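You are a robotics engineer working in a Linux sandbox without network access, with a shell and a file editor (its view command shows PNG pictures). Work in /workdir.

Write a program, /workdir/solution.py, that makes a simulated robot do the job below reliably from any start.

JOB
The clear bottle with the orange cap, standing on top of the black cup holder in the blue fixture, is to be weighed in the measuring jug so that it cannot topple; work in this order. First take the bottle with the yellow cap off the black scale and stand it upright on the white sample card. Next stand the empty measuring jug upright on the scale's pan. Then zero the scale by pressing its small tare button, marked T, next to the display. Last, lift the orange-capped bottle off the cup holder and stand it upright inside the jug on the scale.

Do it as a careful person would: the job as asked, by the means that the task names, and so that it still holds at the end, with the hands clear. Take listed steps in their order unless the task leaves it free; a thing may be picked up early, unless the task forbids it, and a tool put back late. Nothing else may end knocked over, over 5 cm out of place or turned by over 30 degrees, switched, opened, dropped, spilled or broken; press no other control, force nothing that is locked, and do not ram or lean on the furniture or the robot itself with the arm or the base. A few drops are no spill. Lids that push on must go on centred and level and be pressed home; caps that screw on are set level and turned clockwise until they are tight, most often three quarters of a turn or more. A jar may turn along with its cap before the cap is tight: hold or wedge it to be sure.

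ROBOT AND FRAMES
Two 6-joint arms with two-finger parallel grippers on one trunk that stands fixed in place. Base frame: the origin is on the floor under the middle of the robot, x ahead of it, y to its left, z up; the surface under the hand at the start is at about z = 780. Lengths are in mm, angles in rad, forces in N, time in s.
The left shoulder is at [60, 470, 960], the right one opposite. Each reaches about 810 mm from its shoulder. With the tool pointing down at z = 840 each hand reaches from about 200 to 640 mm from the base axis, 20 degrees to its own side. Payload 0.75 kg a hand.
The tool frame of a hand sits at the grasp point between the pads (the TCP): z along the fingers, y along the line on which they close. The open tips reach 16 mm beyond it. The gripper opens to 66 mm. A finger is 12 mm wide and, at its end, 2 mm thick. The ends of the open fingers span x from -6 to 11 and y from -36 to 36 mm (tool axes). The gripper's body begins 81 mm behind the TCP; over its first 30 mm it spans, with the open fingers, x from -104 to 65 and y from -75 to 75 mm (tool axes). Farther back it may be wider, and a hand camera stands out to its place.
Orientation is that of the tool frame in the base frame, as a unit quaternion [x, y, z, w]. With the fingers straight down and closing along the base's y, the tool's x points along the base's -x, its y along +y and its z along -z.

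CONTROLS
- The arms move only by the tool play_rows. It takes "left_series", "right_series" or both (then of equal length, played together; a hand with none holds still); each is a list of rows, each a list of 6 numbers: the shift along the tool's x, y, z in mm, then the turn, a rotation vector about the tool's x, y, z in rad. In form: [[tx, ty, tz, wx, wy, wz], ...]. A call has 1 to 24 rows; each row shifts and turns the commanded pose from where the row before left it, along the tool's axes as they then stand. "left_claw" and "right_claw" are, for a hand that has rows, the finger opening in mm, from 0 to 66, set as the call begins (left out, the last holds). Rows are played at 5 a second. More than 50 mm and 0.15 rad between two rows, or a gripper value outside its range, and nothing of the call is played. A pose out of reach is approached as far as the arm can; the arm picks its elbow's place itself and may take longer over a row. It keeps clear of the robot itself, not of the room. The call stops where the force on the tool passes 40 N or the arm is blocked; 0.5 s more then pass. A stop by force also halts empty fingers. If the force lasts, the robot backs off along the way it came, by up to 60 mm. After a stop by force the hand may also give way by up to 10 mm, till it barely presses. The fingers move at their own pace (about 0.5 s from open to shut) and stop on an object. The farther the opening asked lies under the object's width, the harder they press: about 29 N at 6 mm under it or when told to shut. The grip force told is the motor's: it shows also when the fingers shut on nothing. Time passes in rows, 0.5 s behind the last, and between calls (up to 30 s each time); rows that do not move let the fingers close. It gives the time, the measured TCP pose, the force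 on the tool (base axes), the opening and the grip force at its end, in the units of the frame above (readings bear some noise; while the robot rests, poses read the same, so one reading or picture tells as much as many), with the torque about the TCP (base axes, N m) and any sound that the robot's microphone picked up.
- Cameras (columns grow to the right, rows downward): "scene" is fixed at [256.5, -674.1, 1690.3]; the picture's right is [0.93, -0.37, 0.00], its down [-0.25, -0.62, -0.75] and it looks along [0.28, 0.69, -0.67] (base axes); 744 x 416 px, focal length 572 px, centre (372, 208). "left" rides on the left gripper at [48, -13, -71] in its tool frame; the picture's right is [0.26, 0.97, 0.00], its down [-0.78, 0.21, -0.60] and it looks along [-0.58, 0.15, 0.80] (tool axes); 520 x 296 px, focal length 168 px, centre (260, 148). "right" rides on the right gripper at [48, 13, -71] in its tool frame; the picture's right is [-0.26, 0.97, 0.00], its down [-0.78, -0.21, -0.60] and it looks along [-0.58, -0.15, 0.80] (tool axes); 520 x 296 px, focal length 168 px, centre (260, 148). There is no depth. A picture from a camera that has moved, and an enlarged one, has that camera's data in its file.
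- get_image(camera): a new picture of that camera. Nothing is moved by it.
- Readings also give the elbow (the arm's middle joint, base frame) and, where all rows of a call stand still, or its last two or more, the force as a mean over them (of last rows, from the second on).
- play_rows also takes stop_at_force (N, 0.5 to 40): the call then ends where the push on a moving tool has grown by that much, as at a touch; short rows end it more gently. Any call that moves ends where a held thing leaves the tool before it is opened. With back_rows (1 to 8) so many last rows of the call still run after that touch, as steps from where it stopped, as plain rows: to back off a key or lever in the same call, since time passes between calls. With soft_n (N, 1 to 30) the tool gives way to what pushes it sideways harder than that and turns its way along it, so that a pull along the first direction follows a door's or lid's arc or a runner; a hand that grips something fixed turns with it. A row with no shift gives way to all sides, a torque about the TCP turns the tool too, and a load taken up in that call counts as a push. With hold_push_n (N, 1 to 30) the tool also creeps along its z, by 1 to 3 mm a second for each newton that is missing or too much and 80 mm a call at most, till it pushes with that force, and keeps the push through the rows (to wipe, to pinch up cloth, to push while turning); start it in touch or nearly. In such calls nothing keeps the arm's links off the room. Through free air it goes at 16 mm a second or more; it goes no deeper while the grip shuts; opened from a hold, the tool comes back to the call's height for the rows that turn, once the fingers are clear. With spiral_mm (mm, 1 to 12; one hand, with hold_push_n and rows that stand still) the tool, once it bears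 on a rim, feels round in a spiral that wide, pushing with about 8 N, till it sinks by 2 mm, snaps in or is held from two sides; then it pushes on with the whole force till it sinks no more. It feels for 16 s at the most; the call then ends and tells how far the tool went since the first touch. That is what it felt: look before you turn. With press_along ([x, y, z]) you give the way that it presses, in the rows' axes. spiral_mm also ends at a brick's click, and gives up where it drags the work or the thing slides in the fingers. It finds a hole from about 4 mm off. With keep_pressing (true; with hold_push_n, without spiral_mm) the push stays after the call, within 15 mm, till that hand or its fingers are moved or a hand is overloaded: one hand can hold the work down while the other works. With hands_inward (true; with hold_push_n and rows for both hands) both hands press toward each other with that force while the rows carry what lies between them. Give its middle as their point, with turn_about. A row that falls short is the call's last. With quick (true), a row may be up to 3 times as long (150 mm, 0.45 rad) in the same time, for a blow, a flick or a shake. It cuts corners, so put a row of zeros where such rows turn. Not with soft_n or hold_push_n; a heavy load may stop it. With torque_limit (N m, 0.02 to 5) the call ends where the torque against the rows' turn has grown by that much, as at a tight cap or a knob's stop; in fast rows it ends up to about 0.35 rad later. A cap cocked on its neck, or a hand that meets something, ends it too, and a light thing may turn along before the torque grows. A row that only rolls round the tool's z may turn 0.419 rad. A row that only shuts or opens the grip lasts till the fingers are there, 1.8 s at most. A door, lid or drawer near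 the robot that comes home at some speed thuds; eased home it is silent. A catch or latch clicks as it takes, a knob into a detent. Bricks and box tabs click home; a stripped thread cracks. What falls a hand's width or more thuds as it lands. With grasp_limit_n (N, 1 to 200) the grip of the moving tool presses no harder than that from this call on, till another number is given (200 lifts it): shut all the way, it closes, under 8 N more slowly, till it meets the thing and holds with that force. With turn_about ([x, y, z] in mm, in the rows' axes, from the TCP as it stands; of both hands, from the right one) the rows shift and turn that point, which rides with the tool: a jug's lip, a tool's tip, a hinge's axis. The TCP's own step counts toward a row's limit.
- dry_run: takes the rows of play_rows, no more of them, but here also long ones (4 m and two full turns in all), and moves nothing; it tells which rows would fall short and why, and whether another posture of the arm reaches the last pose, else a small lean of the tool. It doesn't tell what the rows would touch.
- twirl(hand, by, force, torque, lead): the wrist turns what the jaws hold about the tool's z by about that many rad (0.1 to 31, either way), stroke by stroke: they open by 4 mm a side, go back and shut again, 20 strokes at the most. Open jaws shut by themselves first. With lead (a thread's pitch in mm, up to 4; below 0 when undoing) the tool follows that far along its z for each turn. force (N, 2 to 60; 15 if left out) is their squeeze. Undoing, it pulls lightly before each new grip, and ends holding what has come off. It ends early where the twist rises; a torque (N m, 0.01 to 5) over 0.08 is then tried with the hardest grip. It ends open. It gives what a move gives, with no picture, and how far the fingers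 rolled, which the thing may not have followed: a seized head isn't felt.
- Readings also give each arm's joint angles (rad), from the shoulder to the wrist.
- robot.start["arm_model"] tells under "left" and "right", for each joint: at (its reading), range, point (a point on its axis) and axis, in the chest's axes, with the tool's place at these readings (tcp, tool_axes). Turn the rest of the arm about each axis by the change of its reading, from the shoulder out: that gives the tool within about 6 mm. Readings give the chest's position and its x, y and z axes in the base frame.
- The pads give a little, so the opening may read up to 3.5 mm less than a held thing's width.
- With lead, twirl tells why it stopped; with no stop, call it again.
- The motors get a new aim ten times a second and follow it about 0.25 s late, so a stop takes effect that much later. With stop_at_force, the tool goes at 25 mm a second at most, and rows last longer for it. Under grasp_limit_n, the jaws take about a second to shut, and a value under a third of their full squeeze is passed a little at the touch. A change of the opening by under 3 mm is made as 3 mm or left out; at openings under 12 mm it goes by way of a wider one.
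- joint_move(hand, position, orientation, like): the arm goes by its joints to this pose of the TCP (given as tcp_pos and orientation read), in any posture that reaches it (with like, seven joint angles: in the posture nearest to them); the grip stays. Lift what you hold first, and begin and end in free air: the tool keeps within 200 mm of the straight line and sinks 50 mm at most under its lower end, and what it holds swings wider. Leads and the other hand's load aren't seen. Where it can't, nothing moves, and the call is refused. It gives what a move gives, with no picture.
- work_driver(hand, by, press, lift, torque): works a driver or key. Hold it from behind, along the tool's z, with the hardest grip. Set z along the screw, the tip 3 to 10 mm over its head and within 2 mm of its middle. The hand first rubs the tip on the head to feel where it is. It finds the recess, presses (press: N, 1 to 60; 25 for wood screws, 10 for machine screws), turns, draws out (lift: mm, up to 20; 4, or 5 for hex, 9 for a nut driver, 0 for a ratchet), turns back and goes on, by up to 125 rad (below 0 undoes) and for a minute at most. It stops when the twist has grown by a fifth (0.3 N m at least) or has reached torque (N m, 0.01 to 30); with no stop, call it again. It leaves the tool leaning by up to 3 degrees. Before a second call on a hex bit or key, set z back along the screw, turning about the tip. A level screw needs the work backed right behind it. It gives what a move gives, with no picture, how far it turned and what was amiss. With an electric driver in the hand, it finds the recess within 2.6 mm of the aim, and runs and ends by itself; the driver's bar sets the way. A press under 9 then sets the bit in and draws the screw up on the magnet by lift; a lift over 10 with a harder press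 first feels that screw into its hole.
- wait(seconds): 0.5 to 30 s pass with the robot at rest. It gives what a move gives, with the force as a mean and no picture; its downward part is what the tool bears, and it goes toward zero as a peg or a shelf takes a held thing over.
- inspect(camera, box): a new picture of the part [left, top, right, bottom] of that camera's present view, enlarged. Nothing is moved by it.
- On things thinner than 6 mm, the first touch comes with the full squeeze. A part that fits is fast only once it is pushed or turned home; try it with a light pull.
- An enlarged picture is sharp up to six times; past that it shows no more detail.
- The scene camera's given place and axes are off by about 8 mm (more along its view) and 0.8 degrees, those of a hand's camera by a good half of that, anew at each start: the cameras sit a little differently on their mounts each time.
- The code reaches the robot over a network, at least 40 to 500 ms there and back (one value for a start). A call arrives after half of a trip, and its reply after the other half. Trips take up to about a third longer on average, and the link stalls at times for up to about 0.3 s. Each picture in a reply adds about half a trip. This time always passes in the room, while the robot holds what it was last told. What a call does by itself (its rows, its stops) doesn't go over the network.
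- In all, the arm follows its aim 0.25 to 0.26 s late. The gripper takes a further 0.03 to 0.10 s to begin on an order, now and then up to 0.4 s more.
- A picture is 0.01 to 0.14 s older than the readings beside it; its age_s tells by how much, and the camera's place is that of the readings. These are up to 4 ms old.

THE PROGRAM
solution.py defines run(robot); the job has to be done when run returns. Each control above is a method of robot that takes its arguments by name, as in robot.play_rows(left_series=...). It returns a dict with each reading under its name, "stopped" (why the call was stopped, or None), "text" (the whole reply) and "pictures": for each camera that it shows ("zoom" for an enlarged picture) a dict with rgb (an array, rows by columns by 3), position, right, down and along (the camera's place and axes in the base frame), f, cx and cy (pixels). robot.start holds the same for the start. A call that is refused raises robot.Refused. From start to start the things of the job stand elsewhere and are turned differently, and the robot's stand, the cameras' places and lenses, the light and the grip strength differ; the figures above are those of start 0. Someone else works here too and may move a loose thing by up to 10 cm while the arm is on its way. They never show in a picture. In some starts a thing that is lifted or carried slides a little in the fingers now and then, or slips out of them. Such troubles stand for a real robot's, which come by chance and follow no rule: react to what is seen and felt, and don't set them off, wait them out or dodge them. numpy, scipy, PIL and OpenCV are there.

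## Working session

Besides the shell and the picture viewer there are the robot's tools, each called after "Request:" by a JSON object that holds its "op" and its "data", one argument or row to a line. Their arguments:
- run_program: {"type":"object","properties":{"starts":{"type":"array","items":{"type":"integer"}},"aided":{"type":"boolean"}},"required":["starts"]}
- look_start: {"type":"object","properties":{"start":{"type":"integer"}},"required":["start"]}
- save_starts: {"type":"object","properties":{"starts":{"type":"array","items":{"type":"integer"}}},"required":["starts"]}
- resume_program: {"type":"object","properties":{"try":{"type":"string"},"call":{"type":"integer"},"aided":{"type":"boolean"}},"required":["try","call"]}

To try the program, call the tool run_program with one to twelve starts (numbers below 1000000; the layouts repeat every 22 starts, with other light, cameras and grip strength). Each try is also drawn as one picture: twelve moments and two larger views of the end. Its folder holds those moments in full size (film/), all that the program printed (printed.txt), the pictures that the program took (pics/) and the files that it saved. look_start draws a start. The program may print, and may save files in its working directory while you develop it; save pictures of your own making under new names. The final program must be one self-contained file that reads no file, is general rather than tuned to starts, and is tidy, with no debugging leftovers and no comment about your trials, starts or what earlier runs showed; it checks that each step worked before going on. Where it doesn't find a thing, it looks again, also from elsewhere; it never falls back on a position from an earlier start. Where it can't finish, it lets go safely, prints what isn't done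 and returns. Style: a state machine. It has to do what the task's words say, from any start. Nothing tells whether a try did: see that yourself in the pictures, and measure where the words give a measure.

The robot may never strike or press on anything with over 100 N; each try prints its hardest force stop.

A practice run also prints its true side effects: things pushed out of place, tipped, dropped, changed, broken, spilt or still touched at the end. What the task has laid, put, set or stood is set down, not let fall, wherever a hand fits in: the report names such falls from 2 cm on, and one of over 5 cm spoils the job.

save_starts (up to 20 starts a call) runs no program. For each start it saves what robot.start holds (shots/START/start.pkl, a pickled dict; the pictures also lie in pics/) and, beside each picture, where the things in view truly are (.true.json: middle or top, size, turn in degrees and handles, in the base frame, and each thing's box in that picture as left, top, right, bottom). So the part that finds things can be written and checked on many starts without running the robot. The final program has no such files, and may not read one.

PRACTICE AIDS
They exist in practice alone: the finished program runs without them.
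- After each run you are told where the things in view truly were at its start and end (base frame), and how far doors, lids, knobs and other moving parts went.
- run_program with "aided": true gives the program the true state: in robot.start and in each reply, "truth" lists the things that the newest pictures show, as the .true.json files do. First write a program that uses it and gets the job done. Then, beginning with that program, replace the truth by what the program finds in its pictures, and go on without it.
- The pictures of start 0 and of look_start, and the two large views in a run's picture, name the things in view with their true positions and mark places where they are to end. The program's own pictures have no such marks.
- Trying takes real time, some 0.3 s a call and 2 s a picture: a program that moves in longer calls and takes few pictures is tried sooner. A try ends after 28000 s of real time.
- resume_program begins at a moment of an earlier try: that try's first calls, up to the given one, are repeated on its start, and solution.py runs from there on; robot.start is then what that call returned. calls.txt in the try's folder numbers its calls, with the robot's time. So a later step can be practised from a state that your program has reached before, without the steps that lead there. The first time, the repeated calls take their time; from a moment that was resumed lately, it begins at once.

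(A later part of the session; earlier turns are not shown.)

```bash
cd /workdir && cat src/70_job.py
```

```text
# ----------------------------------------------------------------------------------- the job

class State(Enum):
    """The states of the job; each is handled by the method of its name."""

    SURVEY = auto()
    CALIBRATE = auto()
    CHOOSE = auto()
    SEARCH = auto()
    APPROACH = auto()
    PICK_UP = auto()
    LIFT = auto()
    CARRY = auto()
    PUT_DOWN = auto()
    AIM = auto()
    TARE = auto()
    REVIEW = auto()
    RECOVER = auto()
    GIVE_UP = auto()
    DONE = auto()


Step = namedtuple("Step", "words kind")
CLEAR_SCALE = Step("stand the yellow-capped bottle on the card", YELLOW)
PLACE_JUG = Step("stand the jug on the scale", JUG)
ZERO_SCALE = Step("zero the scale", None)
PLACE_BOTTLE = Step("stand the orange-capped bottle in the jug", ORANGE)
STEPS = (CLEAR_SCALE, PLACE_JUG, ZERO_SCALE, PLACE_BOTTLE)
VISITS_ALLOWED = {State.CHOOSE: 14, State.RECOVER: 12, State.SEARCH: 4}


class Job:
    """The state machine. Each state does one thing, checks it and names the next state."""

    def __init__(self, robot):
        self.robot, self.world = robot, World()
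        self.eyes, self.planner = Eyes(robot, self.world), Planner(self.world)
        self.arms = {side: Arm(robot, self.world, side) for side in SIDES}
        self.parked, self.unseen, self.visits = set(), set(), Counter()
        self.step = self.grip = self.stopover = self.press = None
        self.holding = self.tared = False

    def run(self):
        state = State.SURVEY
        while state is not State.DONE:
            self.visits[state, self.step] += 1
            if self.visits[state, self.step] > VISITS_ALLOWED.get(state, 8):
                state = State.GIVE_UP
            state = self.attempt(getattr(self, state.name.lower())) or State.RECOVER

    def attempt(self, action):
        """Do something; if that fails, say why and give None."""
        try:
            return action()
        except (Setback, self.robot.Refused) as why:
            print(f"Setback in {action.__name__.replace('_', ' ')}: {why}")
            return None

    # What is done and what comes next.

    def stands_at(self, kind, point, within):
        return kind in self.world and apart(self.world[kind], point) < within

    def is_done(self, step):
        world = self.world
        filled = (JUG in world and self.stands_at(ORANGE, world[JUG], 30)
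                  and world[ORANGE][2] < HOLDER_Z)
        if step is CLEAR_SCALE:
            return CARD in world and self.stands_at(YELLOW, world[CARD], 14)
        if step is PLACE_JUG:
            return (SCALE in world and self.stands_at(JUG, world.pan(), 24 if self.tared else 14)
                    and (self.tared or self.planner.handle_misfit(world[JUG][3]) < deg(28)))
        return self.tared if step is ZERO_SCALE else filled

    def next_step(self):
        return next((step for step in STEPS if not self.is_done(step)), None)

    def ready_to_press(self, arm, planned):
        """Look whether the jug is still on the pan and the button where the hand is going."""
        self.eyes.look(arm)
        return (self.next_step() is ZERO_SCALE
                and planned.distance(self.planner.on_button(*self.press)) < 15)

    def destination(self):
        """Where the thing of the present step is to stand next, as the room now is."""
        if self.stopover is not None:
            return self.stopover
        if self.step is CLEAR_SCALE:
            return standing(YELLOW, self.world[CARD], CARD_Z)
        if self.step is PLACE_JUG:
            return standing(JUG, self.world.pan(), PAN_Z)
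        return standing(ORANGE, self.world[JUG], PAN_Z + JUG_FLOOR)

    # The states.

    def survey(self):
        """Clear the scene camera's view and find the things."""
        for choice in range(3):
            self.park(choice)
            if len(self.eyes.look()) == len(KINDS):
                break
        return State.CALIBRATE

    def calibrate(self):
        """Let each hand look at the things from several sides, to learn where it truly is."""
        for side in SIDES:
            self.eyes.take(self.work_with(side))
            for pitch, z in ((deg(15), 1180), (deg(50), 1130), (0.0, 1130)):
                self.look_from(side, self.best_lookout(side, pitch, z))
        return State.CHOOSE

    def choose(self):
        """Take up the first step that is not done, and plan how to hold its thing."""
        if any(kind not in self.world for kind in KINDS):
            return State.SEARCH
        if self.planner.fixture is None:
            self.planner.fixture = self.world[ORANGE]
        if any(self.world.seen_by(side) < 4 for side in SIDES):
            return State.CALIBRATE
        self.step, self.stopover = self.next_step(), None
        if self.step is None:
            return State.REVIEW
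        if self.step is not CLEAR_SCALE and self.is_done(PLACE_BOTTLE):
            return State.GIVE_UP
        if self.step is ZERO_SCALE:
            return State.AIM
        for self.stopover in [None, *self.planner.stopovers(self.step.kind)[:12]]:
            self.grip = self.planner.transfer(self.step.kind, self.destination())
            if self.grip:
                return State.APPROACH
        raise Setback(f"no hand can bring {self.step.kind.name} to its place")

    def search(self):
        """Look for what is missing, with the arms elsewhere and then with the hands' cameras."""
        visit = self.visits[State.SEARCH, self.step]
        self.park(visit % 3)
        self.eyes.look()
        for side, heading in itertools.product(SIDES, (30, 55, 5)):
            if any(kind not in self.world for kind in KINDS):
                self.work_with(side)
                out = in_front(side, deg(heading), 250 + 40 * visit, SAFE_Z, deg(visit % 2 * 30))
                self.look_from(side, gate(side, out))
        return State.CHOOSE

    def approach(self):
        """Bring the hand near the thing and see whether the planned hold still suits."""
        kind, planned = self.grip.kind, self.grip
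        arm = self.work_with(planned.side)
        self.go_to(arm, self.planner.hover(arm.side, planned.stance))
        if kind not in self.eyes.look(arm) and kind not in self.unseen:
            self.unseen.add(kind)
            self.world.forget(kind)
            raise Setback(f"{kind.name} is not seen where it was")
        self.unseen.discard(kind)
        self.grip = self.planner.regrip(planned)
        suits = (planned.stance.distance(self.grip.stance) < 15 and self.next_step() is self.step
                 and self.planner.set_downs(self.grip, self.destination())
                 and (kind is not JUG or self.planner.on_plain_wall(self.grip, deg(8))))
        return State.PICK_UP if suits else State.CHOOSE

    def pick_up(self):
        """Lower the open fingers round the cap or over the wall, and shut them."""
        arm, grip = self.arms[self.grip.side], self.grip
        arm.settle(self.planner.raised(arm.side, grip.stance, ABOVE), pace=10, within=4)
        self.eyes.look(kinds=[grip.kind])
        if self.planner.regrip(grip).stance.distance(grip.stance) > 5:
            arm.glide(self.planner.hover(arm.side, grip.stance), pace=10)
            return State.CHOOSE
        arm.glide(self.planner.raised(arm.side, grip.stance, 12), pace=8)
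        arm.settle(grip.stance, pace=6, within=2.5)
        self.holding = True
        self.world.forget(grip.kind)
        self.tared = self.tared and grip.kind is not JUG
        arm.claw(SHUT)
        self.check_grip()
        return State.LIFT

    def lift(self):
        """Raise the thing off its ground and see that it hangs in the fingers."""
        arm = self.arms[self.grip.side]
        arm.settle(self.planner.raised(arm.side, self.grip.stance, LIFT), pace=8, within=7)
        self.check_grip()
        return State.CARRY

    def carry(self):
        """Take the held thing to over its place, and see that the place is still there."""
        point = self.destination()
        ends = self.planner.set_downs(self.grip, point)
        if not ends:
            return self.put_back()
        self.bring_over(ends[0][1])
        self.eyes.look(kinds=[kind for kind in KINDS if kind is not self.grip.kind])
        if self.next_step() is not self.step:
            return self.put_back()
        return State.PUT_DOWN if apart(point, self.destination()) < 8 else State.CARRY

    def put_down(self):
        """Lower the held thing until it stands, let go, draw back and look at it."""
        arm, grip = self.arms[self.grip.side], self.grip
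        end = self.planner.holding(grip, self.destination(), arm.stance.turn)
        if grip.kind is ORANGE and self.stopover is None:
            arm.settle(end.shifted((JUG_HEIGHT + 28) * UP), pace=12, within=3)
            arm.lower(end.shifted(70 * UP))
        self.set_down(end)
        if grip.kind not in self.eyes.look(arm):
            self.world.forget(grip.kind)
        return State.CHOOSE

    def aim(self):
        """Bring the right hand down beside the jug, over the tare button."""
        presses = self.planner.button_presses()
        if not presses:
            raise Setback("the tare button cannot be reached")
        self.press = presses[(self.visits[State.AIM, self.step] - 1) // 2 % len(presses)]
        arm, planned = self.work_with("right"), self.planner.on_button(*self.press)
        self.go_to(arm, planned.shifted((JUG_HEIGHT + ABOVE) * UP))
        if not self.ready_to_press(arm, planned):
            return State.CHOOSE
        arm.lower(planned.shifted(2 * ABOVE * UP))
        return State.TARE if self.ready_to_press(arm, planned) else State.CHOOSE

    def tare(self):
        """Press the button with the shut fingers and read the display.

        Every second press goes on past the click. If the display stays illegible, three clicks
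        are taken for proof.
        """
        arm, stance = self.arms["right"], self.planner.on_button(*self.press)
        arm.claw(SHUT)
        arm.glide(stance.shifted(26 * UP), pace=12)
        arm.settle(stance.shifted(10 * UP), pace=8, within=1.5)
        arm.touch_down(40, step=2, strain=11, till_click=self.visits[State.TARE, self.step] % 2)
        arm.relax()
        arm.glide(stance.shifted(2 * ABOVE * UP), pace=12)
        self.look_from("right", vantage("right", self.world[SCALE]))
        self.tared = self.eyes.reads_zero(arm) or arm.clicks >= 3
        if not self.tared:
            raise Setback("the display does not show zero")
        return State.CHOOSE

    def review(self):
        """With the hands clear, see that everything still stands."""
        self.park()
        unseen = {YELLOW, JUG, ORANGE} - self.eyes.look()
        for side, kind in itertools.product(SIDES, (YELLOW, ORANGE, JUG)):
            if kind in unseen:
                self.work_with(side)
                unseen -= self.look_from(side, vantage(side, self.world[kind]))
        for kind in unseen - {JUG}:
            self.world.forget(kind)
        if self.next_step():
            return State.CHOOSE
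        self.park(sides=[side for side in SIDES if side not in self.parked])
        print("The job is done.")
        return State.DONE

    def recover(self):
        """Go on with what is still held; otherwise get the hands clear and look afresh."""
        if self.holding and self.has_grip():
            return State.CARRY
        self.clear_hands()
        self.eyes.look()
        return State.CHOOSE

    def give_up(self):
        """Stand down what is held, draw back and tell what is left."""
        for action in (self.put_back, self.stand_below):
            if self.holding and self.has_grip():
                self.attempt(action)
        self.attempt(self.clear_hands)
        for step in STEPS:
            if not self.is_done(step):
                print("Not done:", step.words)
        return State.DONE

    # Moving the empty hands.

    def withdraw(self, arm):
        """Bring a hand up to where it can swing freely."""
        if arm.stance and gate(arm.side, arm.stance).distance(arm.stance) > 25:
            arm.glide(gate(arm.side, arm.stance), pace=30)

    def go_to(self, arm, stance):
        """Bring an empty hand, by way of free air, to a stance near the things."""
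        if not arm.stance or arm.stance.distance(stance) > 25:
            self.withdraw(arm)
            arm.jump(gate(arm.side, stance))
        if arm.width < OPEN - 2:
            arm.claw(OPEN)
        arm.settle(stance, pace=25, within=5)

    def park(self, choice=0, sides=SIDES):
        eye = self.robot.start["pictures"]["scene"]["position"]
        for side in sorted(sides, key=lambda side: side in self.parked):
            self.withdraw(self.arms[side])
            self.arms[side].jump(self.planner.parks(side, eye)[2 * choice])
            self.parked.add(side)

    def work_with(self, side):
        """Get the other arm out of the way."""
        self.park(sides=[other for other in SIDES if other != side and other not in self.parked])
        self.parked.discard(side)
        return self.arms[side]

    def clear_hands(self):
        """Open what is shut on nothing, rise from among the things and park."""
        for arm in self.arms.values():
            if self.holding and arm.side == self.grip.side:
                self.holding = False
                arm.loosen()
            if arm.stance and gate(arm.side, arm.stance).distance(arm.stance) > 25:
                arm.glide(self.planner.raised(arm.side, arm.stance, ABOVE), pace=10)
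        self.park()

    def best_lookout(self, side, pitch, z):
        """The stance of this pitch and height from which a hand's camera shows most things."""
        obstacles = self.planner.obstacles()
        stances = [in_front(side, heading, radius + 120 * np.sin(pitch), z, pitch)
                   for heading in deg(np.arange(0, 71, 10)) for radius in (240, 300, 360, 420)]
        return max((stance for stance in stances if self.planner.room(side, stance, obstacles) > 60
                    and self.world.joints(side, stance)[2] > STRETCHED),
                   key=lambda stance: self.eyes.worth(side, stance))

    def look_from(self, side, stance):
        arm = self.arms[side]
        self.withdraw(arm)
        arm.jump(stance)
        arm.claw(OPEN)
        return self.eyes.look(arm)

    # Moving what is held.

    def has_grip(self):
        low, high = (0.8, 9) if self.grip.kind is JUG else (28, 47)
        return low < self.arms[self.grip.side].width < high

    def check_grip(self):
        if not self.has_grip():
            raise Setback(f"{self.grip.kind.name} is not in the fingers")

    def bring_over(self, end):
        """Carry the held thing to over where a stance would stand it."""
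        arm = self.arms[self.grip.side]
        way = self.planner.route(self.grip, arm.stance, end)
        if not way:
            raise Setback(f"there is no way for {self.grip.kind.name}")
        for stance in way:
            arm.settle(stance, pace=18 if arm.stance.distance(stance) > 70 else 8, within=7)
            self.check_grip()

    def set_down(self, end):
        """Lower the held thing from just over a stance until it stands, and leave it."""
        arm = self.arms[self.grip.side]
        arm.settle(self.planner.raised(arm.side, end, 28), pace=8, within=3)
        arm.glide(end.shifted(14 * UP), pace=5, learning=False)
        self.check_grip()
        self.release(30)

    def release(self, depth):
        """Feel for the ground under the held thing, open the fingers and draw back."""
        arm, grip = self.arms[self.grip.side], self.grip
        arm.touch_down(depth, step=3, strain=5)
        arm.relax()
        pose = self.planner.carried(grip, arm.stance)
        pose[2] = min((ground + grip.kind.height for ground in self.eyes.grounds(grip.kind, pose)),
                      key=lambda z: abs(z - pose[2]))
        self.holding = False
        self.world.put(grip.kind, pose)
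        arm.loosen()
        for stance in self.planner.way_in(arm.side, arm.stance)[2:0:-1]:
            arm.glide(stance, pace=10)

    def put_back(self):
        """Stand the held thing where it was taken from."""
        self.bring_over(self.grip.stance)
        self.set_down(self.grip.stance)
        return State.CHOOSE

    def stand_below(self):
        """Stand the held thing on whatever lies under it."""
        self.release(self.arms[self.grip.side].tcp()[2] - TABLE_Z)


def run(robot):
    Job(robot).run()
```

```bash
cd /workdir && cat src/00_head.py src/40_arm.py
```

```text
"""Weigh the orange-capped bottle in the measuring jug.

A state machine clears the scale, stands the jug on it, tares it and stands the bottle in the jug.
Things are found by fitting their outlines to pictures. All sightings together are also used
to work out how far the cameras and the arms truly lie from their readings.
Lengths are in mm and angles in rad, in the base frame unless said otherwise.
"""
import copy
import itertools
from collections import Counter, namedtuple
from enum import Enum, auto

import cv2
import numpy as np
from scipy.ndimage import maximum_filter
from scipy.optimize import approx_fprime
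from scipy.spatial.transform import Rotation

# The things. A bottle is placed by the middle of its cap, the jug by the middle of its rim
# (its yaw points to the handle), the scale by its display (its yaw points to the pan).
TABLE_Z = 780.0
CARD_Z = TABLE_Z + 2.0
PAN_Z = TABLE_Z + 18.0
HOLDER_Z = TABLE_Z + 236.0
BOTTLE_RADIUS = 36.5
CAP_RADIUS, CAP_HEIGHT, CAP_ABOVE_FOOT = 20.6, 21.0, 183.5
JUG_HEIGHT, JUG_RIM_RADIUS, JUG_FOOT_RADIUS, JUG_FLOOR = 145.2, 58.7, 50.2, 4.0
CARD_SIZE = (127.4, 76.4)
SCALE_SIZE, SCALE_MIDDLE, DISPLAY_SIZE = (218.5, 167.3), 86.5, (24.5, 60.5)
PAN_ON_SCALE = np.array([104.0, 0.0, 0.0])
BUTTON_ON_SCALE = np.array([0.0, -54.7, 2.5])
WORK_AREA = ((170.0, 860.0), (-620.0, 620.0))
CLEAR_AREA = ((270.0, 620.0), (-350.0, 340.0))

UP = np.array([0.0, 0.0, 1.0])
deg = np.radians


class Setback(Exception):
    """A step did not work; the state machine decides what to do about it."""


def turn_x(angle):
    c, s = np.cos(angle), np.sin(angle)
    return np.array([[1, 0, 0], [0, c, -s], [0, s, c]])


def turn_y(angle):
    c, s = np.cos(angle), np.sin(angle)
    return np.array([[c, 0, s], [0, 1, 0], [-s, 0, c]])


def turn_z(angle):
    c, s = np.cos(angle), np.sin(angle)
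    return np.array([[c, -s, 0], [s, c, 0], [0, 0, 1]])


def turn_by(vector):
    return Rotation.from_rotvec(vector).as_matrix()


def wrap(angle):
    return (angle + np.pi) % (2 * np.pi) - np.pi


def level(angle):
    return np.array([np.cos(angle), np.sin(angle), 0.0])


def bearing(vector):
    return np.arctan2(vector[1], vector[0])


def apart(a, b):
    """The distance between two points as seen from above."""
    return float(np.hypot(a[0] - b[0], a[1] - b[1]))


def unit(vector):
    return vector / np.linalg.norm(vector)




# ------------------------------------------------------------------------------------ motion

OPEN, SHUT = 66.0, 0.0
PAD = np.array([2.5, 0.0, 0.0])
# How far the soft joints come to rest from their aim after turning backwards and forwards.
USUAL_LAG = np.array([[0.004, 0.028, 0.017, 0.002, 0.010, 0.002],
                      [-0.003, 0.002, -0.002, -0.002, -0.003, -0.004]])
LEARNING_JOINTS = np.array([1, 1, 1, 0, 1, 0])
# With the elbow straighter than this, the friction of shoulder and elbow reads as a hard push
# on the tool if they turn against each other.
STRETCHED = 1.2


def eased(length, pace):
    """The shares of a way that are reached row by row, starting and ending softly."""
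    count = int(length / pace) + 2
    return (1 - np.cos(np.arange(1, count + 1) * np.pi / count)) / 2


class Arm:
    """Moves one arm to true stances, aiming off by what its joints are found to lag."""

    def __init__(self, robot, world, side):
        self.robot, self.world, self.side = robot, world, side
        self.lag, self.direction, self.clicks = USUAL_LAG.copy(), np.zeros(6), 0
        self.read(robot.start)
        self.stance, self.goal, self.aim = None, self.joints, self.joints

    def read(self, reply):
        self.joints = np.delete(reply[self.side + "_joint angles"], 2) * JOINT_SIGNS[self.side]
        self.width = reply[self.side + "_grip_width"]
        self.clicks += "click" in str(reply.get("heard"))

    def check(self, reply):
        """Take in a reply and raise a setback if its call was cut short."""
        self.read(reply)
        if reply["stopped"] or any("out of reach" in key for key in reply):
            self.aim, self.direction = self.joints, np.zeros(6)
            self.stance = self.stance and self.stance._replace(tcp=self.tcp())
            raise Setback(f"the {self.side} arm was stopped: {reply['stopped'] or 'out of reach'}")

    def tcp(self):
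        return self.world.posture(self.side, self.joints).tcp

    def miss(self):
        return self.tcp() - self.stance.tcp

    def joints_for(self, stance):
        joints = self.world.joints(self.side, stance)
        if joints is None:
            raise Setback(f"the {self.side} hand does not reach")
        return joints

    def aims_for(self, goals):
        """The aims that bring the joints to these goals, one after the other."""
        self.goal, aims = self.joints, []
        for goal in goals:
            change = goal - self.goal
            self.direction = np.where(np.abs(change) > 0.0015, np.sign(change), self.direction)
            sinking = 2 * change[1] + change[2]
            hardly_opposed = (np.sign(sinking) * change[1:3]).min() > -0.04
            if goal[2] < STRETCHED and abs(sinking) > 0.0015 and hardly_opposed:
                self.direction[1:3] = np.sign(sinking)
            self.goal = np.where(change * self.direction > 0, goal, self.goal)
            lag = self.lag.mean(0) + self.direction * (self.lag[1] - self.lag[0]) / 2
            aims.append(self.goal - lag)
        return aims

    def learn(self):
        error = np.clip(self.joints - self.goal, -0.02, 0.02) * LEARNING_JOINTS
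        self.lag += error * [self.direction < 0, self.direction > 0]
        self.lag = np.clip(self.lag, USUAL_LAG - 0.04, USUAL_LAG + 0.04)

    def play(self, aims, claw=None):
        """Play the rows that lead the commanded pose through these aims."""
        steps = [self.aim]
        for aim in aims:
            pieces = int(np.abs(aim - steps[-1]) @ (19, 19, 13, 8, 8, 8)) + 1
            steps += list(np.linspace(steps[-1], aim, pieces + 1)[1:])
        poses = [forward(self.side, step) for step in steps]
        rows = [[*map(float, (b.tcp - a.tcp) @ a.axes),
                 *map(float, Rotation.from_matrix(a.axes.T @ b.axes).as_rotvec())]
                for a, b in zip(poses, poses[1:])]
        grip = {} if claw is None else {self.side + "_claw": float(claw)}
        for first in range(0, len(rows), 24):
            series = {self.side + "_series": rows[first:first + 24]}
            reply = self.robot.play_rows(**series, **grip)
            self.aim = steps[min(first + 24, len(rows))]
            self.check(reply)

    def swing(self, aim):
        """Turn the joints straight to an aim."""
        pose = forward(self.side, aim)
        reply = self.robot.joint_move(
            hand=self.side, position=pose.tcp.tolist(),
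            orientation=Rotation.from_matrix(pose.axes).as_quat().tolist(),
            like=np.insert(aim * JOINT_SIGNS[self.side], 2, 0.0).tolist())
        self.aim = aim
        self.check(reply)

    def follow(self, goals):
        """Lead the joints through goals: by rows, unless the wrist is too straight for them."""
        aims = self.aims_for(goals)
        bends = [aim[4] for aim in (self.aim, *aims)]
        if min(bends) > 0.12 or max(bends) < -0.12:
            self.play(aims)
            return
        for aim in aims[::-3][::-1]:
            try:
                self.swing(aim)
            except self.robot.Refused:
                self.play([aim])

    def jump(self, stance):
        """Go by the joints, through free air, to a stance."""
        aim = self.aims_for([self.joints_for(stance)])[0]
        if abs(aim[0] - self.aim[0]) > 1.6:
            self.swing((self.aim + aim) / 2)
        self.swing(aim)
        self.stance = stance
        if np.linalg.norm(self.miss()) > 30:
            self.stance = None
            raise Setback(f"the {self.side} hand did not arrive")

    def stairs(self, stance):
        """The corners of a way that rises and sinks in turn, so that the shoulder and the elbow
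        never turn against each other."""
        first = self.joints[1:3]
        change = self.joints_for(stance)[1:3] - first
        against = min(change.max(), -change.min())
        corners, count = [], int(against / 0.12) + 1
        for step in range(count if against > 0.003 else 0):
            for share, turned in ((0.5, np.minimum(change, 0)), (1, change)):
                on_line = self.stance.towards(stance, (step + share) / count)
                joints = self.joints_for(on_line)
                wanted = np.r_[joints[0], first + (step * change + turned) / count, joints[3:]]
                corners.append(on_line.shifted(forward(self.side, wanted).wrist
                                               - forward(self.side, joints).wrist))
        return corners or [stance]

    def glide(self, stance, pace=20.0, learning=True):
        """Go to a stance at about `pace` mm a row: straight, but by stairs at a long reach."""
        way = [self.stance.towards(stance, share)
               for share in eased(self.stance.distance(stance), pace)]
        while len(way) > 1 and self.world.joints(self.side, way[0]) is None:
            del way[0]
        goals = [self.joints_for(each) for each in way]
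        for stretched, part in itertools.groupby(zip(way, goals), lambda at: at[1][2] < STRETCHED):
            stances, straight = zip(*part)
            for end in self.stairs(stances[-1]) if stretched else stances[-1:]:
                shares = eased(self.stance.distance(end), pace)[:, None]
                self.follow(self.joints + shares * (self.joints_for(end) - self.joints)
                            if stretched else straight)
                self.stance = end
                if learning:
                    self.learn()

    def settle(self, stance, pace=20.0, within=2.0):
        """Go to a stance and correct until the hand is truly there."""
        lag, miss = self.lag.copy(), np.full(3, np.inf)
        for _ in range(4):
            self.glide(stance, pace)
            before, miss = miss, self.miss()
            blocked = np.linalg.norm(miss) > within + 5
            if np.linalg.norm(miss) < within or blocked and np.linalg.norm(miss - before) < 2:
                break
        if blocked:
            self.lag = lag
            raise Setback(f"something holds the {self.side} hand back")

    def lower(self, stance):
        """Sink to a stance bit by bit, and stop if the hand or its load bears on something."""
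        start = self.stance
        for share in np.linspace(0, 1, int(start.distance(stance) / 18) + 2)[1:]:
            self.glide(start.towards(stance, share), pace=9, learning=False)
            if self.miss()[2] > 7:
                self.relax()
                raise Setback(f"something is in the way under the {self.side} hand")
            self.learn()

    def touch_down(self, depth, step, strain, till_click=False):
        """Sink in short steps until the hand stays `strain` behind, or one step beyond a click."""
        trailing, clicks = min(self.miss()[2], 2.0), self.clicks
        for _ in range(int(depth / step)):
            clicked = self.clicks > clicks
            before, lower = self.tcp()[2], self.stance.shifted(-step * UP)
            self.follow([self.joints_for(lower)])
            self.stance = lower
            stuck = before - self.tcp()[2] < 0.4 * step and self.miss()[2] > trailing + strain
            if stuck or till_click and clicked:
                return
        raise Setback(f"the {self.side} hand met nothing on its way down")

    def relax(self):
        """Stop pressing on anything, and stay."""
        self.direction, self.stance = np.zeros(6), self.stance._replace(tcp=self.tcp())
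        self.follow([self.joints])

    def claw(self, opening):
        self.play([self.aim] * 3, opening)

    def loosen(self):
        """Open the fingers so gently that what they held stays at rest."""
        for opening in (self.width + 2, self.width + 7, OPEN):
            self.claw(min(opening, OPEN))
```

```bash
cd /workdir && cat src/50_eyes.py src/15_things.py
```

```text
# -------------------------------------------------------------------------------- perception

class Eyes:
    """Takes pictures and keeps the world up to date with what they show."""

    def __init__(self, robot, world):
        self.robot, self.world = robot, world
        self.mount_shift, self.mount_score = {}, Counter()
        self.yaw_detail, self.cameras, self.views = Counter(), {}, {}
        self.seen = set()

    def take(self, arm=None, box=None):
        """A new view, or an enlarged part of it, from an arm's camera or the scene camera."""
        name = arm.side if arm else "scene"
        if box is None:
            picture = self.robot.get_image(camera=name)["pictures"][name]
        else:
            picture = self.robot.inspect(camera=name, box=box)["pictures"]["zoom"]
        place = np.array(picture["position"], float)
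        axes = np.array([picture["right"], picture["down"], picture["along"]], float).T
        view = View(picture, place, axes)
        if arm:
            tool = forward(name, arm.joints)
            view.place, view.axes = (place - tool.tcp) @ tool.axes, tool.axes.T @ axes
            if box is None:
                self.find_fingers(arm, view)
            view.place = view.place - self.mount_shift.get(name, 0)
            for side in (-1, 1):
                view.hide((FINGER_CORNERS - (0, (OPEN - arm.width) / 2, 0)) * (1, side, 1))
        camera = Camera(name, arm.joints if arm else None, view.place, view.axes)
        view.place, view.axes = self.world.locate(camera)
        if box is None:
            self.cameras[name], self.views[name] = camera, view
        return camera, view

    def find_fingers(self, arm, view):
        """Tell from the open fingers how a hand's camera sits on its mount."""
        if self.mount_score[arm.side] < 1.6 and arm.width > OPEN - 1:
            shift, score = finger_offset(view)
            if score > max(1.2, self.mount_score[arm.side]):
                self.mount_shift[arm.side], self.mount_score[arm.side] = shift, score

    def enlarge(self, arm, view, points):
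        """An enlarged view of the part of a view where these points show."""
        pixels = view.project(np.reshape(points, (-1, 3)))
        middle, half = pixels.mean(0), np.maximum(0.6 * np.ptp(pixels, axis=0) + 6, 30)
        middle = np.clip(middle, 0, view.size)
        corners = np.clip([middle - half, middle + half], 0, view.size)
        return self.take(arm, [int(edge) for edge in corners.ravel()])

    def worth(self, side, stance):
        """How much a hand's camera would show of the things from a stance, and from how near."""
        view = copy.copy(self.views[side])
        joints = self.world.joints(side, stance)
        view.place, view.axes = self.world.locate(self.cameras[side]._replace(joints=joints))
        poses = {kind: self.world[kind] for kind in KINDS if kind in self.world}
        return sum(max(kind.shown(view, pose) - 0.6, 0) / (400 + apart(stance.tcp, pose))
                   for kind, pose in poses.items())

    def heights(self, kind):
        """The heights at which a thing is to be looked for."""
        if kind in self.world:
            return [self.world[kind][2]]
        grounds = {YELLOW: [PAN_Z], ORANGE: [HOLDER_Z, PAN_Z]}.get(kind, [TABLE_Z])
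        return [ground + kind.height for ground in grounds]

    def grounded(self, kind, view, pose):
        """The point on the same line of sight at which the thing stands on something, or None."""
        sight = pose[:3] - view.place
        for ground in sorted((HOLDER_Z, PAN_Z + JUG_FLOOR, PAN_Z, CARD_Z, TABLE_Z),
                             key=lambda z: abs(z + kind.height - pose[2])):
            rise = ground + kind.height - pose[2]
            point = pose[:3] + (rise * UP if abs(sight[2]) < 0.25 * np.linalg.norm(sight)
                                else sight * rise / sight[2])
            if (ground in self.grounds(kind, point)
                    and np.linalg.norm(point - pose[:3]) < 15 + 0.2 * np.linalg.norm(sight)):
                return point
        return None

    def grounds(self, kind, point):
        """What a thing could be standing on at a point."""
        if kind in (SCALE, CARD):
            return [TABLE_Z]
        grounds = [self.world.ground(point)]
        if kind is ORANGE:
            if JUG in self.world and apart(point, self.world[JUG]) < 35:
                grounds = [self.world.ground(self.world[JUG]) + JUG_FLOOR]
            grounds.append(HOLDER_Z)
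        return grounds

    def search(self, kind, view, area):
        """The fits of a thing in those parts of an area that a view shows."""
        count = 8 if area is WORK_AREA else 3
        return [fit for z in self.heights(kind) for fit in kind.fits(view, area, z, count)]

    @staticmethod
    def discrepancy(camera, view, pose, other):
        """How far two poses lie apart to a camera, which tells distances but poorly."""
        along, off = unit(pose[:3] - view.place), (other - pose)[:3]
        discount = 0.97 if camera.name == "scene" else 0.6
        return np.linalg.norm(off - discount * (off @ along) * along)

    def note(self, kind, camera, view, pose, slack):
        """Record a sighting. If it lies more than `slack` from the thing, that has been moved."""
        known = self.world[kind] if kind in self.world else None
        if known is None or self.discrepancy(camera, view, pose, known) > slack:
            point = self.grounded(kind, view, pose)
            if point is None:
                return
            self.world.put(kind, np.append(point, (pose if known is None else known)[3]))
            self.yaw_detail[kind] = 0
        detail = view.pixels_per_mm(pose[:3])
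        if detail > 0.5 * self.yaw_detail[kind] and kind.is_clear(view, pose):
            self.world.yaw_of[kind], self.yaw_detail[kind] = pose[3], detail
        if camera.name != "scene" or not self.world.seen_by("scene", kind):
            self.world.sight(kind, camera, view, pose)
        self.seen.add(kind)

    def watch(self, kind, view):
        """Check with the scene camera that a thing is where it was, or else search for it."""
        watched = kind in self.world and self.world.seen_by("scene", kind)
        if watched:
            pose, score = kind.fine.refine(view, self.world[kind], 1.5)
            if apart(pose, self.world[kind]) < 3.5 and kind.accepts(view, pose, score):
                self.seen.add(kind)
                return
        area = around(self.world[kind], 130) if kind in self.world else WORK_AREA
        hints = [(pose, 1.25 * score) for pose, score in self.search(kind, view, area)]
        for _ in range(2):
            hint = kind.best(view, hints)
            if hint is None:
                return
            camera, zoom = self.enlarge(None, view, kind.fine.placed([hint], view.place))
            pose = kind.best(zoom, kind.fits(zoom, around(hint, 10), hint[2], 2))
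            if pose is not None:
                self.note(kind, camera, zoom, pose, 3.5 if watched else 8)
                return
            hints = [fit for fit in hints if apart(fit[0], hint) > 30]

    def spot(self, kind, camera, view):
        """Look for a thing in the view of a hand's camera."""
        if kind in self.world:
            middles = [self.world[kind]]
        else:
            middles = grid(WORK_AREA, 120, 240)
        fits = []
        for middle in middles:
            area = around(middle, 130)
            if view.shows([(x, y, self.heights(kind)[0]) for x in np.linspace(*area[0], 5)
                           for y in np.linspace(*area[1], 5)]) > 0.1:
                fits += self.search(kind, view, area)
        if kind in self.world and kind.shown(view, self.world[kind]):
            fits.append(kind.fine.refine(view, self.world[kind], 4, loose=True))
        pose = kind.best(view, fits)
        if pose is None:
            return
        distance = np.linalg.norm(pose[:3] - view.place)
        if kind not in self.world or kind in self.seen or self.world.seen_by(camera.name) < 6:
            self.note(kind, camera, view, pose, np.inf)
        elif apart(pose, self.world[kind]) < 40 or distance < 400 and kind.is_clear(view, pose):
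            self.note(kind, camera, view, pose, 7 + 0.02 * distance)

    def look(self, arm=None, kinds=KINDS):
        """Look for standing things with the scene camera and, if given, an arm's own."""
        self.seen = set()
        view = self.take()[1]
        for kind in kinds:
            self.watch(kind, view)
        if arm:
            camera, view = self.take(arm)
            for kind in kinds:
                self.spot(kind, camera, view)
        if self.world.sightings:
            self.world.solve()
        return self.seen

    def reads_zero(self, arm):
        """Whether the scale's display shows zero to a hand's camera, or else to the scene's."""
        frame = in_frame(rectangle(*DISPLAY_SIZE), self.world[SCALE])
        for own in (arm, None):
            view = self.take(own)[1]
            if view.shows(frame) > 0.9:
                zoom = self.enlarge(own, view, in_frame(rectangle(90, 140), self.world[SCALE]))[1]
                pose = DISPLAY.refine(zoom, self.world[SCALE], 3, loose=True)[0]
                if reads_zero(display_ink(zoom, pose)):
                    return True
        return False


def in_frame(points, pose):
    """Points of a thing, given in its own frame, as they lie when it has this pose."""
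    return np.asarray(points) @ turn_z(pose[3]).T + pose[:3]


def around(point, reach):
    return [(middle - reach, middle + reach) for middle in point[:2]]


def inside(area, point):
    return all(low < value < high for value, (low, high) in zip(point, area))


def grid(area, margin, spacing):
    return itertools.product(*(np.arange(low + margin, high, spacing) for low, high in area))


class Kind:
    """How a thing is recognised: by a rough outline to search with, then by a fine one.

    Its pose lies `height` above what it stands on. Its patch is a rectangle that must be brighter
    than its surroundings by `contrast`. From lower down than `steepness` it can't be measured.
    """

    def __init__(self, name, height, rough, fine, step, yaws, score, patch, contrast, steepness):
        self.name, self.height, self.rough, self.fine, self.step = name, height, rough, fine, step
        self.yaws = np.arange(yaws) * 2 * np.pi / yaws
        self.score, self.patch, self.contrast, self.steepness = score, patch, contrast, steepness

    def shown(self, view, pose):
        """The share of the outline that the view shows, or zero if it is too small or flat."""
        if (unit(view.place - pose[:3])[2] < np.sin(self.steepness) or view.local(pose[:3])[2] < 60
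                or self.fine.size * view.pixels_per_mm(pose[:3]) < 5):
            return 0.0
        return view.shows(self.fine.placed([pose], view.place))

    def accepts(self, view, pose, score):
        """Whether a fit is good enough to be the thing itself."""
        shown = self.shown(view, pose)
        return (shown >= 0.6 and score >= self.least_score(view, pose) * shown
                and self.stands_out(view, pose))

    def is_clear(self, view, pose):
        """Whether a fit is so good that it may overrule what is known of the thing."""
        return self.shown(view, pose) > 0.8 and self.fine.match(view, pose[None])[0] > 1.05

    def least_score(self, view, pose):
        """From very near, the outline is too plain to match the thing as well as from afar."""
        return self.score * (0.65 if np.linalg.norm(pose[:3] - view.place) < 180 else 1)

    def stands_out(self, view, pose):
        tones, border = view.tones().mean(2), line(rectangle(*self.patch), 3)[:, 0]
        inner, outer = (view.median(tones, in_frame(k * border, pose)) for k in (0.8, 1.4))
        return inner - outer > self.contrast and inner > np.log(55)

    def fits(self, view, area, z, count):
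        """The best fitting poses in an area at about this height, with their scores."""
        poses = self.rough.search(view, area, z, self.yaws if self.rough.turning else [0.0],
                                  self.step, count)
        poses = [self.rough.refine(view, pose, self.step / 2)[0] for pose in poses]
        if self.fine.turning and not self.rough.turning:
            poses = [turned for pose in poses
                     for turned in self.fine.search(view, around(pose, 3), z, self.yaws, 3, 2)]
        fits = sorted((self.fine.refine(view, pose, 2) for pose in poses), key=lambda fit: -fit[1])
        return [self.fine.refine(view, pose, 2, loose=True) for pose, _ in fits[:4]]

    def best(self, view, fits):
        """The best of the fits that is good enough, or None."""
        fits = sorted(fits, key=lambda fit: -fit[1])
        return next((pose for pose, score in fits if self.accepts(view, pose, score)), None)


class Bottle(Kind):
    """A clear bottle is recognised by its cap, which must be more coloured than the rest."""

    def __init__(self, name, hues):
        super().__init__(name, CAP_ABOVE_FOOT, cap_outline(hues, 8), cap_outline(hues, 2), step=6,
                         yaws=1, score=0.8, patch=None, contrast=0.2, steepness=deg(-40))

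    def stands_out(self, view, pose):
        tones = view.tones(self.fine.hues)[..., 0]
        inner, outer = (view.median(tones, pose[:3] + arc(radius, 0) @ view.axes.T)
                        for radius in (9, 32))
        return inner - outer > self.contrast


class Card(Kind):
    """The card must be brighter than what lies beyond it on every side that shows."""

    def __init__(self, name):
        rough, fine = (Outline([line(rectangle(*CARD_SIZE), spacing)]) for spacing in (16, 4))
        super().__init__(name, CARD_Z - TABLE_Z, rough, fine, step=10, yaws=40, score=1.3,
                         patch=CARD_SIZE, contrast=0.05, steepness=deg(22))

    def stands_out(self, view, pose):
        tones = view.tones().mean(2)
        for quarter, (depth, width) in enumerate([CARD_SIZE, CARD_SIZE[::-1]] * 2):
            edge = np.linspace((depth / 2, -0.4 * width, 0), (depth / 2, 0.4 * width, 0), 21)
            inner, outer = (in_frame(edge + (by, 0, 0), pose + (0, 0, 0, quarter * np.pi / 2))
                            for by in (-7, 7))
            if (min(view.shows(inner), view.shows(outer)) > 0.3
                    and view.median(tones, inner) - view.median(tones, outer) < self.contrast):
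                return False
        return super().stands_out(view, pose)


JUG_FLANKS = (JUG_RIM_RADIUS, -6, JUG_FOOT_RADIUS, -JUG_HEIGHT)
SCALE_TOP = rectangle(*SCALE_SIZE, SCALE_MIDDLE, 20)
YELLOW = Bottle("the yellow-capped bottle", (37, 68))
ORANGE = Bottle("the orange-capped bottle", (12, 33))
CARD = Card("the card")
JUG = Kind("the jug", JUG_HEIGHT,
           Outline([], [line(arc(JUG_RIM_RADIUS, 0), 12)] + flanks(*JUG_FLANKS, 14)),
           Outline([line(jug_rim(), 3)] + jug_handle(), flanks(*JUG_FLANKS, 12)),
           step=8, yaws=72, score=0.82, patch=(70, 70), contrast=-1.0, steepness=deg(22))
SCALE = Kind("the scale", PAN_Z - TABLE_Z + 0.4,
             Outline([line(SCALE_TOP, 28), line(rectangle(*DISPLAY_SIZE), 12)]),
             Outline([line(SCALE_TOP, 10), line(rectangle(*DISPLAY_SIZE), 2.5),
                      line(arc(8.7, BUTTON_ON_SCALE[2], centre=BUTTON_ON_SCALE[:2]), 5)]),
             step=12, yaws=48, score=1.2, patch=DISPLAY_SIZE, contrast=0.2, steepness=deg(22))
DISPLAY = Outline([line(rectangle(*DISPLAY_SIZE), 2)])
KINDS = (SCALE, CARD, JUG, YELLOW, ORANGE)

# The open fingers as a hand's camera sees them, in the tool frame.
FINGER_EDGES = np.array([[(15.3, 51.1, -20), (8.2, 36.1, 14.8)],
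                         [(8.2, 32.8, 14.8), (-2.3, 32.8, 14.8)],
                         [(-2.3, 33.4, 14.8), (-10.9, 35.2, -16)]])
FINGER_CORNERS = np.vstack([*FINGER_EDGES, (23.4, 68.3, -60), (-24.6, 38.1, -65)])
FINGERS = Outline([line(edge * (1, s, 1), 1.2) for s in (-1, 1) for edge in FINGER_EDGES],
                  turning=False)


def finger_offset(view):
    """How far the open fingers show from where they are, in a view set in the tool frame."""
    sight = unit(-view.place)
    poses = np.vstack([FINGERS.search(view, around(d * sight, 11), d * sight[2], [0.0], 1.2, 1)
                       for d in range(-24, 25, 6)])
    poses = poses[np.argsort(-FINGERS.match(view, poses, 2))[:3]]
    pose, score = max((FINGERS.refine(view, pose, 0.8, loose=True) for pose in poses),
                      key=lambda fit: fit[1])
    return pose[:3], score


def display_ink(view, pose):
    """The dark marks on the scale's display, upright and at four pixels to the millimetre."""
    x, y = np.meshgrid(np.arange(11, -11, -0.25), np.arange(29, -29, -0.25), indexing="ij")
    shade = view.sample(view.rgb[..., 1], in_frame(np.dstack([x, y, 0 * x]), pose))
    return shade < np.mean(np.percentile(shade, (2, 80)))


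def reads_zero(ink):
    """Whether the marks are just two: a ring and the unit behind it."""
    boxes = cv2.connectedComponentsWithStats(ink.astype(np.uint8))[2]
    marks = sorted(tuple(box) for box in boxes[1:] if box[4] > 120)
    if len(marks) != 2:
        return False
    left, top, width, height, _ = marks[0]
    digit = ink[top:top + height, left:left + width]
    middle = digit[height // 3:2 * height // 3]
    return bool(width < 0.9 * height and not middle[:, width // 2].any()
                and middle[:, :width // 2].any(1).all() and middle[:, width // 2:].any(1).all())
```

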